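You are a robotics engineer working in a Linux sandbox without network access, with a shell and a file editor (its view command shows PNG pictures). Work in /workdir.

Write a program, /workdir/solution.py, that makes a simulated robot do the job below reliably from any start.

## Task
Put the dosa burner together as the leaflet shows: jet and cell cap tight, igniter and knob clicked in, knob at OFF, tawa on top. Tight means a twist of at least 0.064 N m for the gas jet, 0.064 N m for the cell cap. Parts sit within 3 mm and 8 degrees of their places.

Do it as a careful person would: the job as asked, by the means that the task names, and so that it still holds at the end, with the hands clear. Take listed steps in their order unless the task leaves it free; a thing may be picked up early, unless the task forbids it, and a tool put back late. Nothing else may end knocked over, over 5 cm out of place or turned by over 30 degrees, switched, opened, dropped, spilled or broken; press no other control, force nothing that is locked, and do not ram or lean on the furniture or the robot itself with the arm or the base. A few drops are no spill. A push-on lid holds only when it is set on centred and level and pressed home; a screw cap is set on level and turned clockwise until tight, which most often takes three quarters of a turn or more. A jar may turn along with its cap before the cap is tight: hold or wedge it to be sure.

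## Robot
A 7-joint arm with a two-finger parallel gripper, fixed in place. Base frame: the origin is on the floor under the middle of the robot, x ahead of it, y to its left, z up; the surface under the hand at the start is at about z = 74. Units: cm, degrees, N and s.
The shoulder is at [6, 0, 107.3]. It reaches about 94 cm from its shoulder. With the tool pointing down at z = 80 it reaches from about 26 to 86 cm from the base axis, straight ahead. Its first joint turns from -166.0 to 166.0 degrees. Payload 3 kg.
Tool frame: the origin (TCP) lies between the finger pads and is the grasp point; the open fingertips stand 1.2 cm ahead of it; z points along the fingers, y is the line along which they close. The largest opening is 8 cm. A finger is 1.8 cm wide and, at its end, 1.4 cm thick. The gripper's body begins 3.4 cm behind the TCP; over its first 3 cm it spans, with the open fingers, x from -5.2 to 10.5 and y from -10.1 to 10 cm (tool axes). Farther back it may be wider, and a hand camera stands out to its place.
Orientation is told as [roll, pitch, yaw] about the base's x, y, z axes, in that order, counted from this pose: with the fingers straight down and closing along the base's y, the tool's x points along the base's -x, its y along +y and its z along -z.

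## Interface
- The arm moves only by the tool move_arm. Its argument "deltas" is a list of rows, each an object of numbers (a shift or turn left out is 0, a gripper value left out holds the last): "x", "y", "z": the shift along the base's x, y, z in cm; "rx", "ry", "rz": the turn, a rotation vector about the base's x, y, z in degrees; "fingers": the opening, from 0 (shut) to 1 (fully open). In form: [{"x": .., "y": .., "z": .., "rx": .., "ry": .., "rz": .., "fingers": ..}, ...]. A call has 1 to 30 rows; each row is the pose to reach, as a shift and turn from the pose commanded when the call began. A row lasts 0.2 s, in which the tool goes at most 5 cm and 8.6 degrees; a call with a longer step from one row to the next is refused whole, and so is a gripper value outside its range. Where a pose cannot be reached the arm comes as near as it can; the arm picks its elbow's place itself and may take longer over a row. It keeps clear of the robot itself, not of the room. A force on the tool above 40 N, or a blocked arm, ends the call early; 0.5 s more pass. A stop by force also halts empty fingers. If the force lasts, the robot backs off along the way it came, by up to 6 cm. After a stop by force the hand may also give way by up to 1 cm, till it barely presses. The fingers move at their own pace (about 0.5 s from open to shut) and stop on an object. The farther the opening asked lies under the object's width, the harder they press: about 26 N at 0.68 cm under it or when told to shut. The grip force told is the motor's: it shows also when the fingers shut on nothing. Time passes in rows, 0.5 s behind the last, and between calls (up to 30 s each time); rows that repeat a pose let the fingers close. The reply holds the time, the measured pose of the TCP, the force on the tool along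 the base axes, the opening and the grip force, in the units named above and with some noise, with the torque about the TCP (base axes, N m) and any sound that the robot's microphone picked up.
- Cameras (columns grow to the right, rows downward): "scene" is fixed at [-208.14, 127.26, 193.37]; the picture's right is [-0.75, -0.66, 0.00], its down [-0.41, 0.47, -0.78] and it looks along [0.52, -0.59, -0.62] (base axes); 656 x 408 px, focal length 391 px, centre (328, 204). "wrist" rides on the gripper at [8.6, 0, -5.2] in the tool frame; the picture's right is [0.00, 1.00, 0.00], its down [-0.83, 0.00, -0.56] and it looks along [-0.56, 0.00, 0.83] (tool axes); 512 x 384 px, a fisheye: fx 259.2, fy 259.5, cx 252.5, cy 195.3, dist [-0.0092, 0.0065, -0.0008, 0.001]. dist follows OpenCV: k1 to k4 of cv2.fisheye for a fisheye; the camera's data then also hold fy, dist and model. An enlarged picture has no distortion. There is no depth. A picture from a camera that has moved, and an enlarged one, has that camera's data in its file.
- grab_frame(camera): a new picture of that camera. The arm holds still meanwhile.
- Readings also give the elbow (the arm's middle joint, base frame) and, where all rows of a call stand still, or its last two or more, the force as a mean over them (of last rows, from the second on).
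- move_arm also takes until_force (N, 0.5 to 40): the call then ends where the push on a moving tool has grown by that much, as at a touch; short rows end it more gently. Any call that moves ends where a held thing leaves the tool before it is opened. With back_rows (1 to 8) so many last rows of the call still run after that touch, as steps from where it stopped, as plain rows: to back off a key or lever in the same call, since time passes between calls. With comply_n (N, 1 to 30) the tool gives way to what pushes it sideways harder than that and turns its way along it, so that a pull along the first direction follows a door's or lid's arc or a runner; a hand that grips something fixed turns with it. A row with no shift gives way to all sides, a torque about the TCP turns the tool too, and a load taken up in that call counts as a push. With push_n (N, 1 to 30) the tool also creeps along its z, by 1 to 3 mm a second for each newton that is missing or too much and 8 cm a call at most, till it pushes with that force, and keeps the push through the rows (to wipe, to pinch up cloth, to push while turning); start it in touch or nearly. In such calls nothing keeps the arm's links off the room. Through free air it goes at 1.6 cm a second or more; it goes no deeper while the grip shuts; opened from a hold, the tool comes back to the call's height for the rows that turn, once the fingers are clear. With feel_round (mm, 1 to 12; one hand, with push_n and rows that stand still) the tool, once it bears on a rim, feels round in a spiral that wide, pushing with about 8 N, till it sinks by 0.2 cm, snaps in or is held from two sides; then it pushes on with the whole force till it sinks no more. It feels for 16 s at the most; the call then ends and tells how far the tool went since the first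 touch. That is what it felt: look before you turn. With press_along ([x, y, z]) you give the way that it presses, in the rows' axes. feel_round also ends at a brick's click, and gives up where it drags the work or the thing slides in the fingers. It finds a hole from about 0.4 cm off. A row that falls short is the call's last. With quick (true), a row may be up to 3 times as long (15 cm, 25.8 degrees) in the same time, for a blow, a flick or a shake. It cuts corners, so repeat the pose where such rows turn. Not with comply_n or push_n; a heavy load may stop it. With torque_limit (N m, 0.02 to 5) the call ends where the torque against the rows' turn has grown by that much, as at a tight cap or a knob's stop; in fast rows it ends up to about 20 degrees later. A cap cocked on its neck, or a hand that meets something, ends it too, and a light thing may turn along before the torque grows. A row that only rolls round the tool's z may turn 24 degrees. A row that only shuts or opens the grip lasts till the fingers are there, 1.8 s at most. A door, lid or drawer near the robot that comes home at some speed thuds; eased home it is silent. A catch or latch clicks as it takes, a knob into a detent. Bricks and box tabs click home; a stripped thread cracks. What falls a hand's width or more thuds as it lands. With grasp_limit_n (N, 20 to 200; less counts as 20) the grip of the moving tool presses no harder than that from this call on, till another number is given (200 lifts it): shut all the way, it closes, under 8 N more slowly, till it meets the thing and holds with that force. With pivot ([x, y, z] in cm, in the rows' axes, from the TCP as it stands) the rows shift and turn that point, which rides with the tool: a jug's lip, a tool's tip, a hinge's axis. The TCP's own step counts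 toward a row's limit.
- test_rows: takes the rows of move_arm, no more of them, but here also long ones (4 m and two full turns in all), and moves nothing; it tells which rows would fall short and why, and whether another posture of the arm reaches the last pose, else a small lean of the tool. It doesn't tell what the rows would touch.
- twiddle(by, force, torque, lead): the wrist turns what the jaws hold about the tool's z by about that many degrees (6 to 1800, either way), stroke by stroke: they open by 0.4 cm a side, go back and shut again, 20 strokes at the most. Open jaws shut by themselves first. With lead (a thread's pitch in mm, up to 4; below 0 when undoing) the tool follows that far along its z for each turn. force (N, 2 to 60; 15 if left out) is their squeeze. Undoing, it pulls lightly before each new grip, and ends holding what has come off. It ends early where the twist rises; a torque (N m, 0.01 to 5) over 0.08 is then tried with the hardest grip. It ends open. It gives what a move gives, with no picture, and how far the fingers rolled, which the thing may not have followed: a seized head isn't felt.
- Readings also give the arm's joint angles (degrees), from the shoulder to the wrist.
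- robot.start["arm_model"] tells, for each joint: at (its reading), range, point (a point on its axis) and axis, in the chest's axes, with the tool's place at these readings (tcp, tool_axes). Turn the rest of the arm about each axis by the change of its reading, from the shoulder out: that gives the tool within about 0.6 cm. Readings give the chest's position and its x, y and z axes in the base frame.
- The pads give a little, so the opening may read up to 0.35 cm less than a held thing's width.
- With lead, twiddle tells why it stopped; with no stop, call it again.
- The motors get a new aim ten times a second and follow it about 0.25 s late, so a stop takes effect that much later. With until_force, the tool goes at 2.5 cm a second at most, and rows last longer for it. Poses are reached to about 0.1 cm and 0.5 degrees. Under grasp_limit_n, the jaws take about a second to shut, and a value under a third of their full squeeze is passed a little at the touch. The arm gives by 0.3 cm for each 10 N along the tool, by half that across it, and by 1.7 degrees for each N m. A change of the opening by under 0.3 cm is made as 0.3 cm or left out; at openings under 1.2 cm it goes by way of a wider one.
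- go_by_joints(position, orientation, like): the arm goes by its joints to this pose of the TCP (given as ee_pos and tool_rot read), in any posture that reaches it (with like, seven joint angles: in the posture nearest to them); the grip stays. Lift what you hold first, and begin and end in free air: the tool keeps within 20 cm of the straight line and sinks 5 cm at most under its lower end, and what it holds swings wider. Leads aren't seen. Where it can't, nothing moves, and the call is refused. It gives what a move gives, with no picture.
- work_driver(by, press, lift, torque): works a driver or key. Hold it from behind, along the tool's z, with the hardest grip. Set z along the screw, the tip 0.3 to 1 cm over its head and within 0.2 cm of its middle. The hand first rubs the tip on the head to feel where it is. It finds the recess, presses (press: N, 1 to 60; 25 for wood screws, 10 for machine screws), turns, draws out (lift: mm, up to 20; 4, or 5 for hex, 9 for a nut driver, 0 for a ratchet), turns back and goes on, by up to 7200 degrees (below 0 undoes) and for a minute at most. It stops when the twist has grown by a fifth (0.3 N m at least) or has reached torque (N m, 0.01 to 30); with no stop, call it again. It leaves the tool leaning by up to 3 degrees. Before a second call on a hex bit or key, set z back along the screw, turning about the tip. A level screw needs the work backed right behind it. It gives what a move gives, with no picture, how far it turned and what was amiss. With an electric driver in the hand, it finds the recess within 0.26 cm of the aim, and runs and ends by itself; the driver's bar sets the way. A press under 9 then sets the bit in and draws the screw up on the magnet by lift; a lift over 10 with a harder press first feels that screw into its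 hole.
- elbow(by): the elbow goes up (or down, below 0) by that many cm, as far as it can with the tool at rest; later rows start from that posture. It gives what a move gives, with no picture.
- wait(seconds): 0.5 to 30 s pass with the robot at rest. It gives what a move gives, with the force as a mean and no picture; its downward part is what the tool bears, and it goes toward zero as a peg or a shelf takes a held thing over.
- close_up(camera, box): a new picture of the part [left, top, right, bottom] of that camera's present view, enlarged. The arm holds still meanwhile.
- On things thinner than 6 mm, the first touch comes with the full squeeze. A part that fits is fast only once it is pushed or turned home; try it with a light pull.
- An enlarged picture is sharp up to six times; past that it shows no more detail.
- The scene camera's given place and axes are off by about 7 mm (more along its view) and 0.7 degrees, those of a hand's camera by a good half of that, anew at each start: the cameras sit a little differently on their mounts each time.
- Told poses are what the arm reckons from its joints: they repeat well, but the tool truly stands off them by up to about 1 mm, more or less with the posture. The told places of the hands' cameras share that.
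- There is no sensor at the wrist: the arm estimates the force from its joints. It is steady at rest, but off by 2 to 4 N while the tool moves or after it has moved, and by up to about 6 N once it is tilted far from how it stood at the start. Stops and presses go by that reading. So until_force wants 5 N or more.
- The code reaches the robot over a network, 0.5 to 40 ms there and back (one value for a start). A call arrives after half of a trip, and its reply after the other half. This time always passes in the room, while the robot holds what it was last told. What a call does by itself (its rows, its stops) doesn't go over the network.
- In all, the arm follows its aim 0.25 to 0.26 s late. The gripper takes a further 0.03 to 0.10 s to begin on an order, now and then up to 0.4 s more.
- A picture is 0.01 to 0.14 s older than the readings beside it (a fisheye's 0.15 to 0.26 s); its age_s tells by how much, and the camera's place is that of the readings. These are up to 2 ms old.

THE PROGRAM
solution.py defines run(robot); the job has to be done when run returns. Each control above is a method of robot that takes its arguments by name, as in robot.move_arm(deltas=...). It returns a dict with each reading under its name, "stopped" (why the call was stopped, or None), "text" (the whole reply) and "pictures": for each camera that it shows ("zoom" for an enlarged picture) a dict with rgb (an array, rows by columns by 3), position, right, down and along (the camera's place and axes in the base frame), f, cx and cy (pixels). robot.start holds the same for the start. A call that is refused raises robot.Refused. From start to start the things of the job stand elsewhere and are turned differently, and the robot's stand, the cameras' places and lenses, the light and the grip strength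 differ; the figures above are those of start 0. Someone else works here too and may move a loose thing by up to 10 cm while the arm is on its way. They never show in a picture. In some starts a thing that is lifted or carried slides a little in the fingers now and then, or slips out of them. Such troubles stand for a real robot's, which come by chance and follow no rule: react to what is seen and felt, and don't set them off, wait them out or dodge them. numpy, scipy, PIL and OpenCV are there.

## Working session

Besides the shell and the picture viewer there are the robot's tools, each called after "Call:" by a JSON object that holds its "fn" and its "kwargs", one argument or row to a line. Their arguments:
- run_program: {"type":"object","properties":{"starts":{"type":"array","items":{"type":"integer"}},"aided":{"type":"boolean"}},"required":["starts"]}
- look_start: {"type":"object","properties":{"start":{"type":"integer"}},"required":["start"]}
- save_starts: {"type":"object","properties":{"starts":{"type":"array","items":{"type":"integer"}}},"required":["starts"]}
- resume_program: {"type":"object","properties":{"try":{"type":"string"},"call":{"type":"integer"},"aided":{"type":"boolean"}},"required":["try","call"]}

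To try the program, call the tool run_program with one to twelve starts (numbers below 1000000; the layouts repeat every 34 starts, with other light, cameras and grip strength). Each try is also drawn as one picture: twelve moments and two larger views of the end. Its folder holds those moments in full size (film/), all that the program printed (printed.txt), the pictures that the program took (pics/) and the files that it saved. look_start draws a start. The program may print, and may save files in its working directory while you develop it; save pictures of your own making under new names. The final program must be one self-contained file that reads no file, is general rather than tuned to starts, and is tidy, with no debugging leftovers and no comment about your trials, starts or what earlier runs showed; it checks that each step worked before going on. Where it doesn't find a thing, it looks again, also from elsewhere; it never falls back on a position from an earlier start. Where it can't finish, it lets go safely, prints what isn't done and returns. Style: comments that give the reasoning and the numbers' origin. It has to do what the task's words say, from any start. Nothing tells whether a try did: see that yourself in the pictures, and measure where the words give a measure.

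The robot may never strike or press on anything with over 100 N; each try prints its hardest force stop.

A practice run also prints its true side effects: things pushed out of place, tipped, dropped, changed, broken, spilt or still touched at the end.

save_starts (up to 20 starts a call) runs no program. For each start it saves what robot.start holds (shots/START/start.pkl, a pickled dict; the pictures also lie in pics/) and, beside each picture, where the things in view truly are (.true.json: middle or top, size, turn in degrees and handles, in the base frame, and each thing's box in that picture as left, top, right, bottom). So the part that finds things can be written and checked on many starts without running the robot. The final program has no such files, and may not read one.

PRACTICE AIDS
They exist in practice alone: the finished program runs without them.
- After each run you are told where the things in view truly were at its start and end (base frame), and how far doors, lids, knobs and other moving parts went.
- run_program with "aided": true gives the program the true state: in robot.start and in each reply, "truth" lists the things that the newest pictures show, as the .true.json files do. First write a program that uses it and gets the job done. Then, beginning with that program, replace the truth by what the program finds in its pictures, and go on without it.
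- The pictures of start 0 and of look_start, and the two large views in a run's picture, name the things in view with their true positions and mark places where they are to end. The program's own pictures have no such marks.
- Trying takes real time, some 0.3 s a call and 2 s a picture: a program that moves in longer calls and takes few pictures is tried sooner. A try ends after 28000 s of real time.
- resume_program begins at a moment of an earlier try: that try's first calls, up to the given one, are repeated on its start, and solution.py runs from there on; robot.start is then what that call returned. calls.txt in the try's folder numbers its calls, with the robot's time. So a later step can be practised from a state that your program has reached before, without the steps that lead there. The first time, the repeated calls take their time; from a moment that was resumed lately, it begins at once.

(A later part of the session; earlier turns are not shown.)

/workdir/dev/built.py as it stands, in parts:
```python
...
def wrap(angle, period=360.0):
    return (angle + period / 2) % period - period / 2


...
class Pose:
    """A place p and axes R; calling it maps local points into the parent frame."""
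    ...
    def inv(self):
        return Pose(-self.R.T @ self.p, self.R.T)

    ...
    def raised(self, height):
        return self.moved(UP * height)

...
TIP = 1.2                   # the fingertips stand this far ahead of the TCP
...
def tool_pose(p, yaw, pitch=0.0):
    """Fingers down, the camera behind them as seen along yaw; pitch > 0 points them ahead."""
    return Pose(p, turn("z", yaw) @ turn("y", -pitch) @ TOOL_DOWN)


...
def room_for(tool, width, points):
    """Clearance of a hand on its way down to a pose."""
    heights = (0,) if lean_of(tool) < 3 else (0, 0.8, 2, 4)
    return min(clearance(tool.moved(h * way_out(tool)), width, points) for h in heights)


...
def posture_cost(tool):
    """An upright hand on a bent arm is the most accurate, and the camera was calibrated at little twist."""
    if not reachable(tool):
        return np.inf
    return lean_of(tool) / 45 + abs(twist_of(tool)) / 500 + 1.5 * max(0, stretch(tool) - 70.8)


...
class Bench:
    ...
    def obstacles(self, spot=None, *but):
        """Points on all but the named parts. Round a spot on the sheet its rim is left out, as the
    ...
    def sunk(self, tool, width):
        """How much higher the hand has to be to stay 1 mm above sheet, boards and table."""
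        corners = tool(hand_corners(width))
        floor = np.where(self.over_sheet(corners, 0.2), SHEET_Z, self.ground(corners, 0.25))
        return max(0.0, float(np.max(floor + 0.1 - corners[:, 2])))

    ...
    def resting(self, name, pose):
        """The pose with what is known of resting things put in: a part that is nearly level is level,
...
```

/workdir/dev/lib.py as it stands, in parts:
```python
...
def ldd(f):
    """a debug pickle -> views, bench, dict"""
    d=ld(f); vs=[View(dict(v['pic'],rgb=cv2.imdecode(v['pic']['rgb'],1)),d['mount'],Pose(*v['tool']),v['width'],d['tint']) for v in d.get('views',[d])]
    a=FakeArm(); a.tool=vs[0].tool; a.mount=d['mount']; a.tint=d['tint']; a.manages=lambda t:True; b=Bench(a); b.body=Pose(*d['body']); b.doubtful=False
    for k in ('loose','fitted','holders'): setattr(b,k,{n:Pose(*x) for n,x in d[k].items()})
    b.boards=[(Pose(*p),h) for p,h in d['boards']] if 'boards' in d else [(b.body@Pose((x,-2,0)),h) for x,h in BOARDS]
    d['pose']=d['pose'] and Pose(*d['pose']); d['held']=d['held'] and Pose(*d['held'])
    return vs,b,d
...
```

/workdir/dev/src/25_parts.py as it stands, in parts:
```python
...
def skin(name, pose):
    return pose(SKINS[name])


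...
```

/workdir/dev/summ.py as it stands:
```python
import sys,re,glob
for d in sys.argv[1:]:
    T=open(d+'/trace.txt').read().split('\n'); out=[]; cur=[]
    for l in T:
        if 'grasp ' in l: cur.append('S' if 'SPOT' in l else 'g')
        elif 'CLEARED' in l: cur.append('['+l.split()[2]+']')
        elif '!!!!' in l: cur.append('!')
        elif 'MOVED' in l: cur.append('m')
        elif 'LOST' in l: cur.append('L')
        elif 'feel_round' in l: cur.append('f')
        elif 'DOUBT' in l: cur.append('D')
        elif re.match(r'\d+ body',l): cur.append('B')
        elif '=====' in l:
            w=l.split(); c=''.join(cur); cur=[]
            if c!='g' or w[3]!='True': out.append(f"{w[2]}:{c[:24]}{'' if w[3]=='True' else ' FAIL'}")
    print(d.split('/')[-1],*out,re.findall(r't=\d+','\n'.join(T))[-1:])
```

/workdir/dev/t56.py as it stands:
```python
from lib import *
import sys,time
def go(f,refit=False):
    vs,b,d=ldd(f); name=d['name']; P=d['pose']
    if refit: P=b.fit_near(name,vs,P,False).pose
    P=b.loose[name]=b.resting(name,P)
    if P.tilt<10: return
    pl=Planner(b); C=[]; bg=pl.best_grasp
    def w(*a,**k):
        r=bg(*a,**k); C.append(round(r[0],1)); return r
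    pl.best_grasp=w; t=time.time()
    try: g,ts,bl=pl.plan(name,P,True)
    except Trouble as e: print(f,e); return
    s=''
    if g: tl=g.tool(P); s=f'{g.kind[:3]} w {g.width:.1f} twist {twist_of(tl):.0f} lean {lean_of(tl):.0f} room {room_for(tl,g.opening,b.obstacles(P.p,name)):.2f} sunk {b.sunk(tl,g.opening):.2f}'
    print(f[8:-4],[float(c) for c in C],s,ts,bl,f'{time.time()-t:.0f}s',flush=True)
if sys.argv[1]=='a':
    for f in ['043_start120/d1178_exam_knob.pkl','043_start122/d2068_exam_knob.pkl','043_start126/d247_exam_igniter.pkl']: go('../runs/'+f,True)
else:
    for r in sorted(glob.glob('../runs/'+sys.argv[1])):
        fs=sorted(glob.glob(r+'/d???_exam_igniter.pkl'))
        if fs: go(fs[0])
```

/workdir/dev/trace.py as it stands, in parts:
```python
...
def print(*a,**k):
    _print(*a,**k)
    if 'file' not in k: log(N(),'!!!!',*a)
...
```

Call:
{"fn": "run_program", "kwargs": {
  "starts": [154,155,156,157,158,159],
  "aided": true
}}

```text
start 154: the program ran to its end; ended at 976 s after 843 calls; force stops 0; side effects: none; picture: runs/065_start154/film.png
truly, at the start (base frame, cm): steel burner body middle [56.0, 37.5, 78.7], turned -43.0 degrees; drip pan middle [24.7, 61.8, 75.7], turned -55.0 degrees; burner cup middle [43.6, 55.5, 76.3], turned -55.0 degrees; flame ring middle [36.6, 50.6, 75.8], turned -55.0 degrees; burner top middle [30.2, 45.7, 75.7], turned -55.0 degrees; round pan stand middle [40.9, 72.2, 78.0], turned -55.0 degrees; black iron tawa middle [78.2, 20.4, 77.4], turned -137.0 degrees; gas jet middle [38.8, 58.3, 75.7], turned -55.0 degrees; spark igniter middle [52.7, 58.5, 75.6], turned 118.0 degrees; gas knob middle [73.4, 4.1, 76.2], turned -47.0 degrees; cell cap middle [62.8, 17.2, 75.9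], turned -47.0 degrees
truly, at the end (base frame, cm): steel burner body middle [56.0, 37.5, 78.7], turned -43.0 degrees; drip pan middle [24.7, 61.8, 75.7], turned -55.0 degrees; burner cup middle [28.7, 50.1, 76.3], turned -99.0 degrees; flame ring middle [36.6, 50.6, 75.8], turned -55.0 degrees; burner top middle [37.6, 58.4, 77.1], turned -24.0 degrees; round pan stand middle [40.9, 72.2, 78.0], turned -55.0 degrees; igniter cell middle [48.5, 29.6, 81.9], turned -61.0 degrees; black iron tawa middle [78.2, 20.4, 77.4], turned -137.0 degrees; gas jet middle [42.0, 46.7, 74.7], turned -54.0 degrees; spark igniter middle [62.0, 15.7, 75.6], turned 2.0 degrees; gas knob middle [61.6, 21.8, 75.7], turned 133.0 degrees; cell cap middle [45.1, 58.3, 76.4], turned 79.0 degrees
[('top', True), ('jet', True), ('igniter', True), ('cap', True), ('knob', True), ('cell', True)]

start 155: the program ran to its end; ended at 3228 s after 1965 calls; force stops 0; side effects: none; picture: runs/065_start155/film.png
truly, at the start (base frame, cm): steel burner body middle [55.1, 45.7, 78.7], turned -44.0 degrees; drip pan middle [17.1, 65.1, 75.7], turned 29.0 degrees; burner cup middle [41.7, 59.1, 76.3], turned -45.0 degrees; flame ring middle [35.6, 53.0, 75.8], turned -45.0 degrees; burner top middle [26.7, 47.5, 75.7], turned -179.0 degrees; round pan stand middle [36.2, 75.1, 78.0], turned -45.0 degrees; igniter cell middle [76.4, 14.0, 77.5], turned -46.0 degrees; black iron tawa middle [74.9, 25.8, 77.4], turned -136.0 degrees; gas jet middle [36.6, 61.0, 75.7], turned -45.0 degrees; spark igniter middle [46.8, 68.9, 75.6], turned -12.0 degrees; gas knob middle [70.6, 9.3, 76.2], turned -46.0 degrees; cell cap middle [59.6, 22.0, 75.9], turned -46.0 degrees
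truly, at the end (base frame, cm): steel burner body middle [55.1, 45.7, 78.7], turned -44.0 degrees; drip pan middle [17.1, 65.1, 75.7], turned 29.0 degrees; burner cup middle [41.6, 59.2, 76.3], turned -46.0 degrees; flame ring middle [35.6, 53.0, 75.8], turned -45.0 degrees; burner top middle [40.3, 53.0, 77.1], turned 42.0 degrees; round pan stand middle [36.2, 75.1, 78.0], turned -45.0 degrees; igniter cell middle [74.6, 34.4, 76.0], turned -179.0 degrees; black iron tawa middle [74.9, 25.8, 77.4], turned -136.0 degrees; gas jet middle [49.0, 59.2, 74.7], turned 128.0 degrees; spark igniter middle [67.7, 81.0, 74.6], turned 35.0 degrees; gas knob middle [47.5, 37.9, 82.5], turned 94.0 degrees; cell cap middle [76.2, 30.9, 76.2], turned 118.0 degrees; parts board middle [74.5, 25.4, 75.1], turned -46.0 degrees; dosa burner leaflet middle [91.2, 55.0, 87.3], turned -40.0 degrees
[('top', True), ('jet', False), ('igniter', False), ('cap', True), ('knob', True), ('cell', True)]

start 156: the program ran to its end; ended at 1989 s after 1293 calls; force stops 0; side effects: none; picture: runs/065_start156/film.png
truly, at the start (base frame, cm): steel burner body middle [53.1, 36.1, 78.7], turned -45.0 degrees; drip pan middle [17.5, 57.4, 75.7], turned 23.0 degrees; burner cup middle [41.7, 52.0, 76.3], turned -45.0 degrees; flame ring middle [35.6, 46.0, 75.8], turned -45.0 degrees; burner top middle [32.1, 38.6, 75.7], turned 92.0 degrees; round pan stand middle [36.2, 68.0, 78.0], turned -45.0 degrees; igniter cell middle [75.7, 5.1, 77.5], turned -51.0 degrees; black iron tawa middle [75.3, 17.0, 77.4], turned -141.0 degrees; gas jet middle [33.1, 53.3, 75.7], turned 54.0 degrees; spark igniter middle [46.5, 60.6, 75.6], turned 157.0 degrees; gas knob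 middle [69.4, 1.0, 76.2], turned -51.0 degrees; cell cap middle [59.7, 14.7, 75.9], turned -51.0 degrees; parts board middle [33.2, 58.0, 75.1], turned -45.0 degrees
truly, at the end (base frame, cm): steel burner body middle [53.1, 36.1, 78.7], turned -45.0 degrees; drip pan middle [17.5, 57.4, 75.7], turned 23.0 degrees; burner cup middle [31.0, 53.8, 76.3], turned -92.0 degrees; flame ring middle [35.6, 46.0, 75.8], turned -45.0 degrees; burner top middle [26.8, 45.5, 75.7], turned 90.0 degrees; round pan stand middle [36.2, 68.0, 78.0], turned -45.0 degrees; igniter cell middle [45.3, 28.4, 81.9], turned 120.0 degrees; black iron tawa middle [75.3, 17.0, 77.4], turned -141.0 degrees; spark igniter middle [40.7, 52.8, 75.6], turned 64.0 degrees; gas knob middle [59.0, 13.9, 76.2], turned -101.0 degrees; cell cap middle [68.2, 14.8, 75.9], turned 145.0 degrees; parts board middle [33.2, 58.0, 75.1], turned -45.0 degrees
[('top', True), ('jet', False), ('igniter', True), ('cap', True), ('knob', True), ('cell', True)]

start 157: the program ran to its end; ended at 2477 s after 1530 calls; force stops 0; side effects: none; picture: runs/065_start157/film.png
truly, at the start (base frame, cm): steel burner body middle [52.5, 33.9, 78.7], turned -46.0 degrees; drip pan middle [21.9, 55.3, 75.7], turned -49.0 degrees; burner cup middle [41.3, 51.0, 76.3], turned -49.0 degrees; flame ring middle [33.2, 46.3, 75.8], turned -91.0 degrees; burner top middle [26.8, 39.3, 75.7], turned -93.0 degrees; round pan stand middle [36.9, 67.3, 78.0], turned -49.0 degrees; igniter cell middle [77.8, 5.5, 77.5], turned -47.0 degrees; black iron tawa middle [76.5, 17.2, 77.4], turned -137.0 degrees; gas jet middle [36.3, 53.2, 75.7], turned -49.0 degrees; spark igniter middle [49.2,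 61.7, 75.6], turned 37.0 degrees; gas knob middle [71.9, 0.8, 76.2], turned -47.0 degrees; cell cap middle [61.1, 13.7, 75.9], turned -47.0 degrees; parts board middle [76.1, 16.8, 75.1], turned -47.0 degrees
truly, at the end (base frame, cm): steel burner body middle [52.5, 33.9, 78.7], turned -46.0 degrees; drip pan middle [21.9, 55.3, 75.7], turned -49.0 degrees; burner cup middle [41.3, 51.0, 76.3], turned -49.0 degrees; flame ring middle [33.2, 46.3, 75.8], turned -91.0 degrees; burner top middle [35.6, 38.8, 75.4], turned -121.0 degrees; round pan stand middle [34.1, 70.3, 78.0], turned -64.0 degrees; igniter cell middle [59.2, 18.5, 74.7], turned 47.0 degrees; black iron tawa middle [77.6, 16.2, 77.4], turned -134.0 degrees; gas knob middle [34.8, 55.8, 76.2], turned 121.0 degrees; cell cap middle [65.4, 27.1, 74.9], turned 138.0 degrees; parts board middle [77.3, 15.7, 75.1], turned -43.0 degrees
[('top', True), ('jet', False), ('igniter', False), ('cap', True), ('knob', True), ('cell', True)]

start 158: the program ran to its end; ended at 668 s after 504 calls; force stops 0; side effects: none; picture: runs/065_start158/film.png
truly, at the start (base frame, cm): steel burner body middle [49.6, 39.7, 78.7], turned -45.0 degrees; drip pan middle [14.4, 58.0, 75.7], turned -141.0 degrees; burner cup middle [36.0, 56.5, 76.3], turned -50.0 degrees; flame ring middle [29.4, 51.0, 75.8], turned -50.0 degrees; burner top middle [23.8, 43.5, 75.7], turned 147.0 degrees; round pan stand middle [31.9, 73.0, 78.0], turned -50.0 degrees; black iron tawa middle [71.0, 19.7, 77.4], turned -133.0 degrees; gas jet middle [27.7, 59.6, 75.7], turned -41.0 degrees; spark igniter middle [42.9, 62.6, 77.0], turned -50.0 degrees; cell cap middle [55.9, 15.2, 75.9], turned -43.0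 degrees; parts board middle [28.1, 63.2, 75.1], turned -50.0 degrees
truly, at the end (base frame, cm): steel burner body middle [49.6, 39.7, 78.7], turned -45.0 degrees; drip pan middle [14.4, 58.0, 75.7], turned -141.0 degrees; burner cup middle [36.0, 56.5, 76.3], turned -50.0 degrees; flame ring middle [29.3, 51.2, 75.8], turned -51.0 degrees; burner top middle [28.7, 46.0, 75.7], turned -42.0 degrees; round pan stand middle [31.9, 73.0, 78.0], turned -50.0 degrees; igniter cell middle [42.1, 31.7, 81.9], turned 136.0 degrees; black iron tawa middle [71.1, 19.6, 77.4], turned -133.0 degrees; spark igniter middle [41.5, 54.1, 74.8], turned 138.0 degrees; gas knob middle [56.0, 23.8, 75.8], turned -28.0 degrees; cell cap middle [55.3, 13.6, 75.9], turned 178.0 degrees
[('top', True), ('jet', False), ('igniter', True), ('cap', True), ('knob', True), ('cell', True)]

start 159: the program ran to its end; ended at 4154 s after 2547 calls; force stops 0; side effects: none; picture: runs/065_start159/film.png
truly, at the start (base frame, cm): steel burner body middle [57.6, 34.4, 78.7], turned -45.0 degrees; drip pan middle [23.0, 53.4, 75.7], turned -122.0 degrees; burner cup middle [44.5, 48.6, 76.3], turned -50.0 degrees; flame ring middle [37.9, 43.0, 75.8], turned -50.0 degrees; burner top middle [27.6, 38.1, 75.7], turned -50.0 degrees; round pan stand middle [40.3, 65.0, 78.0], turned -50.0 degrees; igniter cell middle [78.7, 4.4, 77.5], turned -45.0 degrees; black iron tawa middle [77.0, 16.1, 77.4], turned -135.0 degrees; gas jet middle [39.5, 50.9, 75.7], turned -50.0 degrees; spark igniter middle [54.8, 53.6, 75.6], turned 26.0 degrees; gas knob middle [72.9, -0.4, 76.2], turned -45.0 degrees; cell cap middle [61.7, 12.1, 75.9], turned -45.0 degrees
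truly, at the end (base frame, cm): steel burner body middle [57.6, 34.4, 78.7], turned -45.0 degrees; drip pan middle [23.0, 53.4, 75.7], turned -122.0 degrees; burner cup middle [44.6, 48.9, 76.3], turned -49.0 degrees; flame ring middle [37.8, 43.0, 75.8], turned -49.0 degrees; burner top middle [43.4, 44.2, 75.7], turned 171.0 degrees; round pan stand middle [40.3, 65.0, 78.0], turned -50.0 degrees; igniter cell middle [65.1, 20.2, 75.7], turned 33.0 degrees; black iron tawa middle [77.3, 15.8, 77.4], turned -136.0 degrees; gas knob middle [50.8, 27.1, 82.5], turned -154.0 degrees; cell cap middle [75.5, 24.0, 76.3], turned 134.0 degrees; parts board middle [76.6, 15.7, 75.1], turned -45.0 degrees
[('top', True), ('jet', False), ('igniter', False), ('cap', True), ('knob', True), ('cell', True)]
```

```bash
cd /workdir; python3 dev/summ.py runs/065_*; for s in 155 156 157 158 159; do echo == $s; awk '/DROP jet/{p=1} p{print} /===== jet/{exit}' runs/065_start$s/trace.txt | grep -v "go_by\|test_rows" | cut -c1-170 | head -14; done
```

```text
065_start154 top:BgL[cup]S jet:gL igniter:[top]SLS cap:gL[igniter]S!S knob:gLLLLL cell:gL[cap]S!S []
065_start155 top:BLgLLL jet:gL!!!!! FAIL igniter:SLLLLLLLLLLLLLLLLLLLLLLL FAIL cap:gL knob:gL!S cell:gLLLLLLL []
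065_start156 top:BgLmS jet:gLLLLLLLLLLLLLLLLLLLLLLL FAIL igniter:[top]S!LSLLLS![cup]S cap:gL knob:gLLLLLLLLLLLLL[igniter]S cell:gL[knob]S!S []
065_start157 top:BLgL jet:gLLLLLLLLLLLLLLLLLLLLLLL FAIL igniter:[stand]SLLLLLLLLLLLLLLLL FAIL cap:gL knob:gLS!S!!S cell:gL[knob]S!!S! []
065_start158 top:BgL jet:gL!!!!! FAIL igniter:gL cap:gLLLS knob:gL cell:gL[cap]S!S []
065_start159 top:BgLm jet:gLLLLLLLLLLLLLLLLLLLLLLL FAIL igniter:SLLLLLLLLLLLLLLLLLLLLLLL FAIL cap:gL knob:gLLLLLS!S cell:gL []
== 155
125 DROP jet [-12.66   4.05   0.6 ] tilt 0.0 yaw 44.1
126 LOST jet [-12.59   4.02   0.61]
131 spots jet 0.05[-13.7   4.1  -7.3]0 0.04[-47.8  17.8  -6.5]90 0.02[-13.4 -17.   -6.5]90 0.02[-11.7 -20.7  -7.2]0  cpu 3
139 exam jet [-13.75   4.19  -5.84] tilt 176.9 yaw -135.6 m 0.45 w 4.3  twist 2 cpu 1 
148 exam jet [-13.74   4.18  -5.87] tilt 176.9 yaw -135.6 m 0.44 w 4.2  twist 2 cpu 1 
148 !!!! jet: the hand cannot get at it
158 exam jet [-13.74   4.17  -5.85] tilt 176.9 yaw -135.6 m 0.45 w 4.3  twist 2 cpu 1 
158 !!!! jet: the hand cannot get at it
168 exam jet [-13.74   4.16  -5.84] tilt 176.9 yaw -135.5 m 0.42 w 4.0  twist 3 cpu 7 
168 !!!! jet: the hand cannot get at it
178 exam jet [-13.74   4.16  -5.82] tilt 176.9 yaw -135.6 m 0.44 w 4.2  twist 2 cpu 1 
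178 !!!! jet: the hand cannot get at it
188 exam jet [-13.74   4.17  -5.82] tilt 176.8 yaw -135.6 m 0.44 w 4.2  twist 2 cpu 1 
188 !!!! jet: the hand cannot get at it
== 156
155 DROP jet [-12.66  -3.6    0.6 ] tilt 0.0 yaw 45.0
156 LOST jet [-12.65  -3.64   0.59]
160 spots jet 0.14[-21.7  -7.5  -5.5]90 0.10[-0.   0.1  0.7]90 0.02[-28.4  10.7  -6.3]0 0.02[-19.9  -5.5  -4.7]180 T [-11.7  -5.6  -7.5] 90 -54 cpu 3
167 exam jet [-21.99  -7.79  -4.67] tilt 55.9 yaw -159.2 m 0.49 w 4.1 T [-11.7  -5.6  -7.5] 90 -54 twist -89 cpu 7 
167 LOST jet [-21.74  -7.49  -5.49]
167 LOST jet [-12.65  -3.64   0.59]
175 exam jet [-0.11  0.18  0.6 ] tilt 91.5 yaw -166.6 m 0.30 w 1.3 T [-11.7  -5.6  -7.5] 90 -54 twist 3 cpu 4 
175 LOST jet [-0.01  0.11  0.74]
175 LOST jet [-12.65  -3.64   0.59]
178 spots jet 0.03[-37.   16.5  -5.5]90 0.00[-21.1  -5.3  -6.3]0 0.00[ 2.8 20.2 -7.3]0 0.00[ 9.1 21.1 -7.3]0  cpu 2
181 spots jet 0.08[-19.3  -5.5  -5.5]90 0.00[-0.8  2.7  0.8]90 0.00[-21.6  -5.9  -6.3]0 0.00[44.1 -5.1 -7.2]0  cpu 3
188 exam jet [-21.77  -6.11  -4.32] tilt 104.2 yaw 164.6 m 0.44 w 3.4 T [-11.7  -5.6  -7.5] 90 -54 twist 3 cpu 7 
188 LOST jet [-19.29  -5.5   -5.48]
188 LOST jet [-12.65  -3.64   0.59]
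== 157
124 DROP jet [-12.66  -9.5    0.6 ] tilt 0.0 yaw 45.9
125 LOST jet [-12.64  -9.55   0.58]
130 spots jet 0.19[-12.5 -10.3  -6.5]90 0.11[-23.2  -3.8  -5.5]90 0.08[-25.   -5.9  -6.3]0 0.03[-13.4  13.   -7.2]0 T [-11.9 -10.1  -7.5] 63 -26 cpu 3
138 exam jet [-12.26  -9.72  -5.86] tilt 91.5 yaw 106.3 m 0.45 w 3.2 T [-11.9 -10.1  -7.5] 63 -26 twist -42 cpu 4 
138 LOST jet [-12.55 -10.27  -6.49]
138 LOST jet [-12.64  -9.55   0.58]
146 exam jet [-24.75  -4.78  -4.05] tilt 86.6 yaw 140.0 m 0.33 w 2.9 T [-11.9 -10.1  -7.5] 63 -26 twist -89 cpu 7 
146 LOST jet [-23.16  -3.82  -5.49]
146 LOST jet [-12.64  -9.55   0.58]
149 spots jet 0.14[-12.1 -10.3  -7.3]0 0.08[-24.9  -5.6  -5.5]90 0.08[-24.8  -6.   -6.3]0 0.07[-13.2 -12.1   0.8]90 T [-11.9 -10.1  -7.5] 63 -26 cpu 3
156 exam jet [-23.43  -4.28  -3.83] tilt 115.1 yaw 106.0 m 0.43 w 3.3 T [-11.9 -10.1  -7.5] 63 -26 twist -42 cpu 7 
156 LOST jet [-24.9   -5.61  -5.48]
156 LOST jet [-12.64  -9.55   0.58]
163 exam jet [-25.15  -6.44  -4.43] tilt 92.1 yaw 177.8 m 0.38 w 3.0 T [-11.9 -10.1  -7.5] 63 -26 twist -42 cpu 7 
== 158
111 DROP jet [-12.66  -6.     0.6 ] tilt 0.0 yaw 45.2
112 LOST jet [-12.68  -6.04   0.62]
116 spots jet 0.15[-12.5  -7.   -7.3]0 0.11[-24.2  -5.9  -6.3]0 0.11[-24.8  -7.8  -6.3]0 0.00[-13.2  22.6  -7.2]0 T [-12.7  -7.2  -7.5] 90 -12 cpu 2
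124 exam jet [-12.47  -6.38  -6.49] tilt 89.3 yaw 77.9 m 0.57 w 5.3 T [-12.7  -7.2  -7.5] 90 -12 twist -42 cpu 1 
133 exam jet [-12.47  -6.4   -6.45] tilt 89.8 yaw 77.9 m 0.57 w 5.4 T [-12.7  -7.2  -7.5] 90 -12 twist -42 cpu 1 
133 !!!! jet: the hand cannot get at it
143 exam jet [-12.47  -6.39  -6.5 ] tilt 89.9 yaw 78.0 m 0.58 w 5.4 T [-12.7  -7.2  -7.5] 90 -12 twist -42 cpu 1 
143 !!!! jet: the hand cannot get at it
153 exam jet [-12.45  -6.37  -6.53] tilt 89.2 yaw 78.1 m 0.55 w 5.1 T [-12.7  -7.2  -7.5] 90 -12 twist -42 cpu 1 
153 !!!! jet: the hand cannot get at it
163 exam jet [-12.48  -6.4   -6.46] tilt 89.7 yaw 77.8 m 0.57 w 5.4 T [-12.7  -7.2  -7.5] 90 -12 twist -42 cpu 1 
163 !!!! jet: the hand cannot get at it
173 exam jet [-12.48  -6.42  -6.46] tilt 88.4 yaw 78.6 m 0.55 w 5.2 T [-12.7  -7.2  -7.5] 90 -12 twist -42 cpu 1 
173 !!!! jet: the hand cannot get at it
== 159
119 DROP jet [-12.66   1.37   0.6 ] tilt 0.0 yaw 45.1
120 LOST jet [-12.7    1.4    0.61]
124 spots jet 0.12[-21.8  -9.2  -5.5]90 0.07[ 0.3  0.8 -0. ]0 0.05[-20.4  -7.2  -4.7]180 0.00[-28.2  18.6  -7.3]0 T [-11.8  -1.3  -7.2] 90 29 cpu 3
131 exam jet [-22.21  -9.12  -5.07] tilt 4.4 yaw 44.9 m 0.30 w 2.5 T [-11.8  -1.3  -7.2] 90 29 twist -42 cpu 7 
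131 LOST jet [-21.84  -9.21  -5.49]
131 LOST jet [-12.7    1.4    0.61]
139 exam jet [-0.14 -0.78  1.62] tilt 4.3 yaw 45.0 m 0.13 w 1.3 T [-11.8  -1.3  -7.2] 90 29 twist 3 cpu 5 
139 LOST jet [ 0.32  0.8  -0.01]
139 LOST jet [-12.7    1.4    0.61]
142 spots jet 0.08[-11.7  -1.3  -7.2]0 0.06[-22.5  -9.4  -6.3]0 0.02[-11.9  -5.8   0.8]90 0.00[ 4.7 19.9 -7.3]0 T [-11.8  -1.3  -7.2] 90 29 cpu 3
150 exam jet [-11.44  -1.93  -6.42] tilt 90.5 yaw -59.3 m 0.52 w 3.2 T [-11.8  -1.3  -7.2] 90 29 twist -42 cpu 1 
150 LOST jet [-11.66  -1.34  -7.24]
150 LOST jet [-12.7    1.4    0.61]
154 spots jet 0.22[-11.6  -1.5  -5.7]180 0.03[11.7 15.1 -6.5]90 0.00[-53.3 -19.5  -7.2]0 0.00[-50.5 -20.4  -7.3]0 T [-11.8  -1.3  -7.2] 90 29 cpu 3
```

```bash
cd /workdir && for s in 154 155 156 157 158 159; do echo == $s; grep -A4 "ROUGH" runs/065_start$s/trace.txt | grep -v "go_by\|test_rows\|^--\|look2\|exam" | cut -c1-140; done; echo; awk '/DROP knob/{p=1} p{print}' runs/065_start157/trace.txt | grep -v "go_by\|test_rows\|spots" | cut -c1-160 | head -60
```

```text
== 154
      grasp 2.8 ROUGH askew [0. 0. 0.] twist -70 lean 30 open 4.2 cost 2.4 room 0.98 sunk 0.00 SPOT cpu 4
494 !!!! cap: the fingers shut to 1.8 cm, not 2.8
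      grasp 1.7 (-30, 0) askew [0. 0. 0.] twist -69 lean 30 open 3.1 cost 1.7 room 0.78 sunk 0.00 SPOT cpu 4
== 155
== 156
      grasp 3.9 ROUGH askew [0. 0. 0.] twist -72 lean 30 open 5.3 cost 2.9 room 0.93 sunk 0.09 SPOT cpu 4
1246 !!!! cell: the fingers shut to 1.3 cm, not 3.9
      grasp 1.3 (60, 0) askew [0. 0. 0.] twist -70 lean 30 open 2.7 cost 0.0 room 1.02 sunk 0.02 SPOT cpu 4
== 157
      grasp 3.1 ROUGH askew [0. 0. 0.] twist -66 lean 15 open 4.5 cost 4.4 room 0.16 sunk 0.00 SPOT cpu 1
1297 !!!! knob: it is no longer where it was
      grasp 3.2 ROUGH askew [0. 0. 0.] twist 114 lean 15 open 4.6 cost 4.5 room 0.14 sunk 0.00 SPOT cpu 1
1321 !!!! knob: the fingers shut to 1.4 cm, not 3.2
1332 !!!! knob: the hand cannot get at it
      grasp 3.3 ROUGH askew [0. 0. 0.] twist -65 lean 15 open 4.7 cost 3.6 room -0.17 sunk 0.02 SPOT cpu 1
1360   lower True [  0.4  -12.33   1.38] tilt 66.6 yaw -7.3 twist -1 lean 30
1371 ===== knob True
      grasp 5.0 ROUGH askew [0. 0. 0.] twist -66 lean 15 open 6.4 cost 4.2 room -0.20 sunk 0.24 SPOT cpu 4
1485 !!!! cell: it is no longer where it was
1496 !!!! cell: the hand cannot get at it
      grasp 5.0 ROUGH askew [0. 0. 0.] twist -66 lean 15 open 6.4 cost 4.2 room -0.20 sunk 0.24 SPOT cpu 4
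1518 !!!! cell: the fingers shut to 1.3 cm, not 5.0
1529 ===== cell True
== 158
      grasp 2.8 ROUGH askew [0. 0. 0.] twist -72 lean 30 open 4.2 cost 2.4 room 0.73 sunk 0.05 SPOT cpu 1
292   lower True [  0.03 -12.34   1.72] tilt 179.7 yaw 130.2 twist 0 lean 30
303 ===== cap True
      grasp 4.0 ROUGH askew [0. 0. 0.] twist -75 lean 30 open 5.4 cost 2.8 room 0.82 sunk 0.16 SPOT cpu 4
454 !!!! cell: the fingers shut to 1.3 cm, not 4.0
      grasp 1.3 (60, 0) askew [0. 0. 0.] twist -75 lean 30 open 2.7 cost 0.0 room 0.96 sunk 0.02 SPOT cpu 6
== 159
      grasp 3.7 ROUGH askew [0. 0. 0.] twist -69 lean 15 open 5.1 cost 3.7 room 0.42 sunk 0.22 SPOT cpu 1
2461 !!!! knob: it is no longer where it was
      grasp 3.7 ROUGH askew [0. 0. 0.] twist 111 lean 15 open 5.1 cost 4.6 room 0.61 sunk 0.00 SPOT cpu 1
2491   lower True [  0.04 -12.02   1.09] tilt 38.7 yaw 70.6 twist 0 lean 45
2502 ===== knob True

1270 DROP knob [13.27 -9.5   0.6 ] tilt 0.0 yaw -1.0
1271 LOST knob [13.27 -9.49  0.56]
1283 exam knob [14.   -7.97 -4.77] tilt 152.0 yaw -116.3 m 0.38 w 4.2 T [13.6 -8.1 -8.2] 128 -123 twist 47 cpu 16 
1292 exam knob [14.1  -7.37 -5.27] tilt 131.1 yaw 58.6 m 0.44 w 5.2 T [13.6 -8.1 -8.2] 128 -123 twist 46 cpu 20 
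      grasp 3.1 ROUGH askew [0. 0. 0.] twist -66 lean 15 open 4.5 cost 4.4 room 0.16 sunk 0.00 SPOT cpu 1
1297 look2 knob [ 0.01 -0.03  0.  ] m 0.00
1297 !!!! knob: it is no longer where it was
1309 exam knob [14.13 -7.39 -5.28] tilt 132.7 yaw 55.8 m 0.44 w 5.3 T [13.6 -8.1 -8.2] 128 -123 twist 46 cpu 2 
      grasp 3.2 ROUGH askew [0. 0. 0.] twist 114 lean 15 open 4.6 cost 4.5 room 0.14 sunk 0.00 SPOT cpu 1
1314 look2 knob [0.   0.03 0.03] m 0.47
1321 !!!! knob: the fingers shut to 1.4 cm, not 3.2
1332 exam knob [14.33 -9.55 -5.93] tilt 66.1 yaw -77.5 m 0.36 w 4.5 T [13.9 -8.2 -8.2] 128 -89 twist 46 cpu 19 
1332 !!!! knob: the hand cannot get at it
1342 exam knob [14.24 -9.6  -5.96] tilt 68.4 yaw -79.9 m 0.37 w 4.4 T [13.9 -8.2 -8.2] 128 -89 twist 47 cpu 17 
      grasp 3.3 ROUGH askew [0. 0. 0.] twist -65 lean 15 open 4.7 cost 3.6 room -0.17 sunk 0.02 SPOT cpu 1
1347 look2 knob [ 0.06 -0.05  0.  ] m 0.27
1360   lower True [  0.4  -12.33   1.38] tilt 66.6 yaw -7.3 twist -1 lean 30
1371 exam knob [  0.17 -13.14   1.4 ] tilt 50.6 yaw 0.9 m 0.32 w 4.3 T [  0.4 -13.1  -1. ] 128 1 twist 3 cpu 19 
1371 ===== knob True
1378 exam cell [38.05 -3.14 -6.23] tilt 0.1 yaw 45.7 m 0.60 w 6.7 T [38.  -3.1 -6.2] 0 -1 twist 2 cpu 0 
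      holder cell [38.04 -3.14 -6.25]
      grasp 1.3 (0, 0) askew [0. 0. 0.] twist 3 lean 0 open 2.7 cost 0.0 room 2.22 sunk 0.00 seat cpu 0
1381 look2 cell [ 0.01 -0.    0.02] m 0.78
1394 DROP cell [12.62 -9.05  0.6 ] tilt 0.0 yaw 45.7
1395 LOST cell [12.67 -9.04  0.57]
1407 exam cell [15.44 -8.9  -6.57] tilt 38.6 yaw 4.1 m 0.61 w 5.9 T [13.9 -8.5 -7. ] 39 -7 twist 3 cpu 4 
1416 exam cell [15.45 -8.92 -6.56] tilt 38.2 yaw 4.0 m 0.43 w 4.6 T [13.9 -8.5 -7. ] 39 -7 twist 46 cpu 1 
      blocker knob cpu 1
1424 exam knob [  0.17 -13.15   1.45] tilt 51.3 yaw 0.9 m 0.30 w 3.9 T [  0.4 -13.1  -1. ] 128 1 twist 4 cpu 18 
1456 look2 knob [ 0.01  0.02 -0.01] m 0.32
1469   lower True [-27.75   1.21  -4.78] tilt 51.5 yaw 166.0 twist 59 lean 7
1472 CLEARED knob [-27.75   1.21  -4.78] tilt 51.5 yaw 166.0
1480 exam cell [15.34 -9.41 -6.54] tilt 89.3 yaw -64.0 m 0.60 w 5.1 T [14.3 -7.  -7.5] 90 26 twist 3 cpu 1 
      grasp 5.0 ROUGH askew [0. 0. 0.] twist -66 lean 15 open 6.4 cost 4.2 room -0.20 sunk 0.24 SPOT cpu 4
1485 look2 cell [ 0.04 -0.    0.  ] m 0.00
1485 !!!! cell: it is no longer where it was
1496 exam cell [15.34 -9.45 -6.5 ] tilt 89.8 yaw -64.2 m 0.61 w 4.8 T [14.3 -7.  -7.5] 90 26 twist 3 cpu 0 
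1496 !!!! cell: the hand cannot get at it
1506 exam cell [15.32 -9.42 -6.5 ] tilt 90.8 yaw -64.4 m 0.59 w 4.8 T [14.3 -7.  -7.5] 90 26 twist 3 cpu 0 
      grasp 5.0 ROUGH askew [0. 0. 0.] twist -66 lean 15 open 6.4 cost 4.2 room -0.20 sunk 0.24 SPOT cpu 4
1511 look2 cell [0.06 0.   0.  ] m 0.00
1518 !!!! cell: the fingers shut to 1.3 cm, not 5.0
1529 exam cell [18.16 -7.22 -6.58] tilt 88.5 yaw 2.9 m 0.39 w 3.3 T [15.7 -7.3 -7.5] 90 93 twist 3 cpu 4 
1529 ===== cell True
1530 !!!! [('top', True), ('jet', False), ('igniter', False), ('cap', True), ('knob', True), ('cell', True)]
real 3071.6206662654877 cpu 891.887653816
```

```bash
cd /workdir && for s in 155 157 159; do echo == $s; awk '/DROP igniter/{p=1} p{print} /===== igniter/{exit}' runs/065_start$s/trace.txt | grep -o "T \[.*\] [0-9]* [-0-9]*" | uniq -c | head -4; done
```

```text
== 155
    252 T [-15.7  32.8  -7.5] 90 79
== 157
     22 T [-12.8  -8.4  -7.8] 124 -158
== 159
    252 T [-11.3 -11.6  -7.5] 90 141
```

```bash
cd /workdir/dev && cat > t83.py <<'E'
from lib import *
for f in ['065_start155/d148_exam_jet','065_start158/d133_exam_jet','054_start146/d245_exam_igniter']:
    vs,b,d=ldd(f'../runs/{f}.pkl'); name=d['name']; P=b.loose[name]=b.resting(name,d['pose'])
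    pts=b.obstacles(P.p,name); points=skin(name,P)
    middle, half = (points.max(0) + points.min(0)) / 2, np.ptp(points[:, 2]) / 2
    R=[]
    for yaw,pitch,depth,sh in product(range(0,360,15),(0,15,-15,23,-23,30,-30,38,-38,45,-45),(.8,.5,.2,-.1,-.4),(0,-.5,.5,-.8,.8)):
        t=tool_pose(middle,yaw,pitch)@Pose((sh,0,depth*half-TIP))
        if posture_cost(t)>9: continue
        x,y,z=t.inv()(points).T; bt=y[(abs(x)<1)&(z<TIP)]
        w=np.ptp(bt); t=t@Pose((0,(bt.min()+bt.max())/2,0))
        sk=b.sunk(t,w+1.4)
        if sk<.42: R.append((room_for(t.raised(sk),w+1.4,pts),sk,wrap(yaw-b.body.yaw),pitch,depth,sh,w))
    print(f)
    for r in sorted([r for r in R if r[0]>0],key=lambda r:(-r[4],-r[0]))[:6]: print(np.round(r,2))
E
python3 t83.py; timeout 500 python3 t56.py a
```

```text
065_start155/d148_exam_jet
[  0.27   0.38 179.17 -23.    -0.4    0.     1.52]
[ 0.27  0.38 -0.83 23.   -0.4   0.    1.52]
[  0.26   0.25 179.17 -15.    -0.4    0.     1.52]
[ 0.26  0.25 -0.83 15.   -0.4   0.    1.52]
[  0.24   0.38 179.17 -15.    -0.4   -0.5    1.52]
[ 0.24  0.38 -0.83 15.   -0.4   0.5   1.52]
065_start158/d133_exam_jet
[   0.21    0.35 -179.88  -23.      0.5    -0.8     1.67]
[   0.24    0.14 -179.88  -23.      0.2    -0.8     1.67]
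[   0.21    0.32 -179.88  -30.      0.2    -0.8     1.67]
[   0.04    0.32 -179.88  -15.      0.2    -0.8     1.67]
[   0.34    0.   -179.88  -23.     -0.1    -0.5     1.67]
[   0.34    0.   -179.88  -23.     -0.1    -0.8     1.67]
054_start146/d245_exam_igniter
[  0.53   0.27 164.8  -23.     0.8    0.5    3.15]
[  0.47   0.1  179.8  -23.     0.8    0.5    3.38]
[  0.38   0.   179.8  -23.     0.8    0.8    3.38]
[  0.37   0.   164.8  -23.     0.8    0.8    2.51]
[  0.24   0.   179.8  -30.     0.8    0.8    3.38]
[  0.21   0.34 164.8  -30.     0.8    0.5    3.15]
043_start120/d1178_exam_knob [6.9, 6.9] (3.55, 45, 180) w 3.5 twist -72 lean 15 room 0.23 sunk 0.00 False None 1s
043_start122/d2068_exam_knob [inf, 2.0, inf] (0,) w 3.4 twist 75 lean 0 room 1.12 sunk 0.00 False cap 0s
043_start126/d247_exam_igniter [8.8, 8.8] (1.08, 60, 0) w 1.1 twist 80 lean 20 room 0.51 sunk 0.00 False None 3s
```

```bash
cd /workdir && cp -r dev/src dev/old/src_066 && cat dev/src/*.py > solution.py && python3 -c "import solution; print('ok')" && awk 'length>120' solution.py; grep -n "def release" -A14 solution.py; md5sum solution.py
```

```text
ok
1937:    def release(self):
1938-        """Opens just enough to be free, and rises till the fingers are above the part."""
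1939-        arm, load = self.arm, self.load
1940-        pose = self.bench.loose[load.name] = arm.tool @ load.pose
1941-        self.load = None
1942-        for rise in (0, 0.15, 0.15):    # tips that scrape on something cause a stop by force, which halts the fingers
1943-            arm.follow([arm.aim.raised(rise)] * 3, load.width + 0.9)
1944-            arm.rest()
1945-            if arm.width > load.width + 0.4:
1946-                break
1947-        arm.move(arm.aim.raised(max(2, 2.5 + skin(load.name, pose)[:, 2].max() - arm.aim.p[2])), speed=6)
1948-
1949-    def set_down(self, pose):
1950-        """Lays what is held on a surface and lets go."""
1951-        self.bench.travel((pose @ self.load.pose.inv()).raised(2), load=self.load)
f36e18d622c8400ae1e9ffbf0d28df9c  solution.py
```

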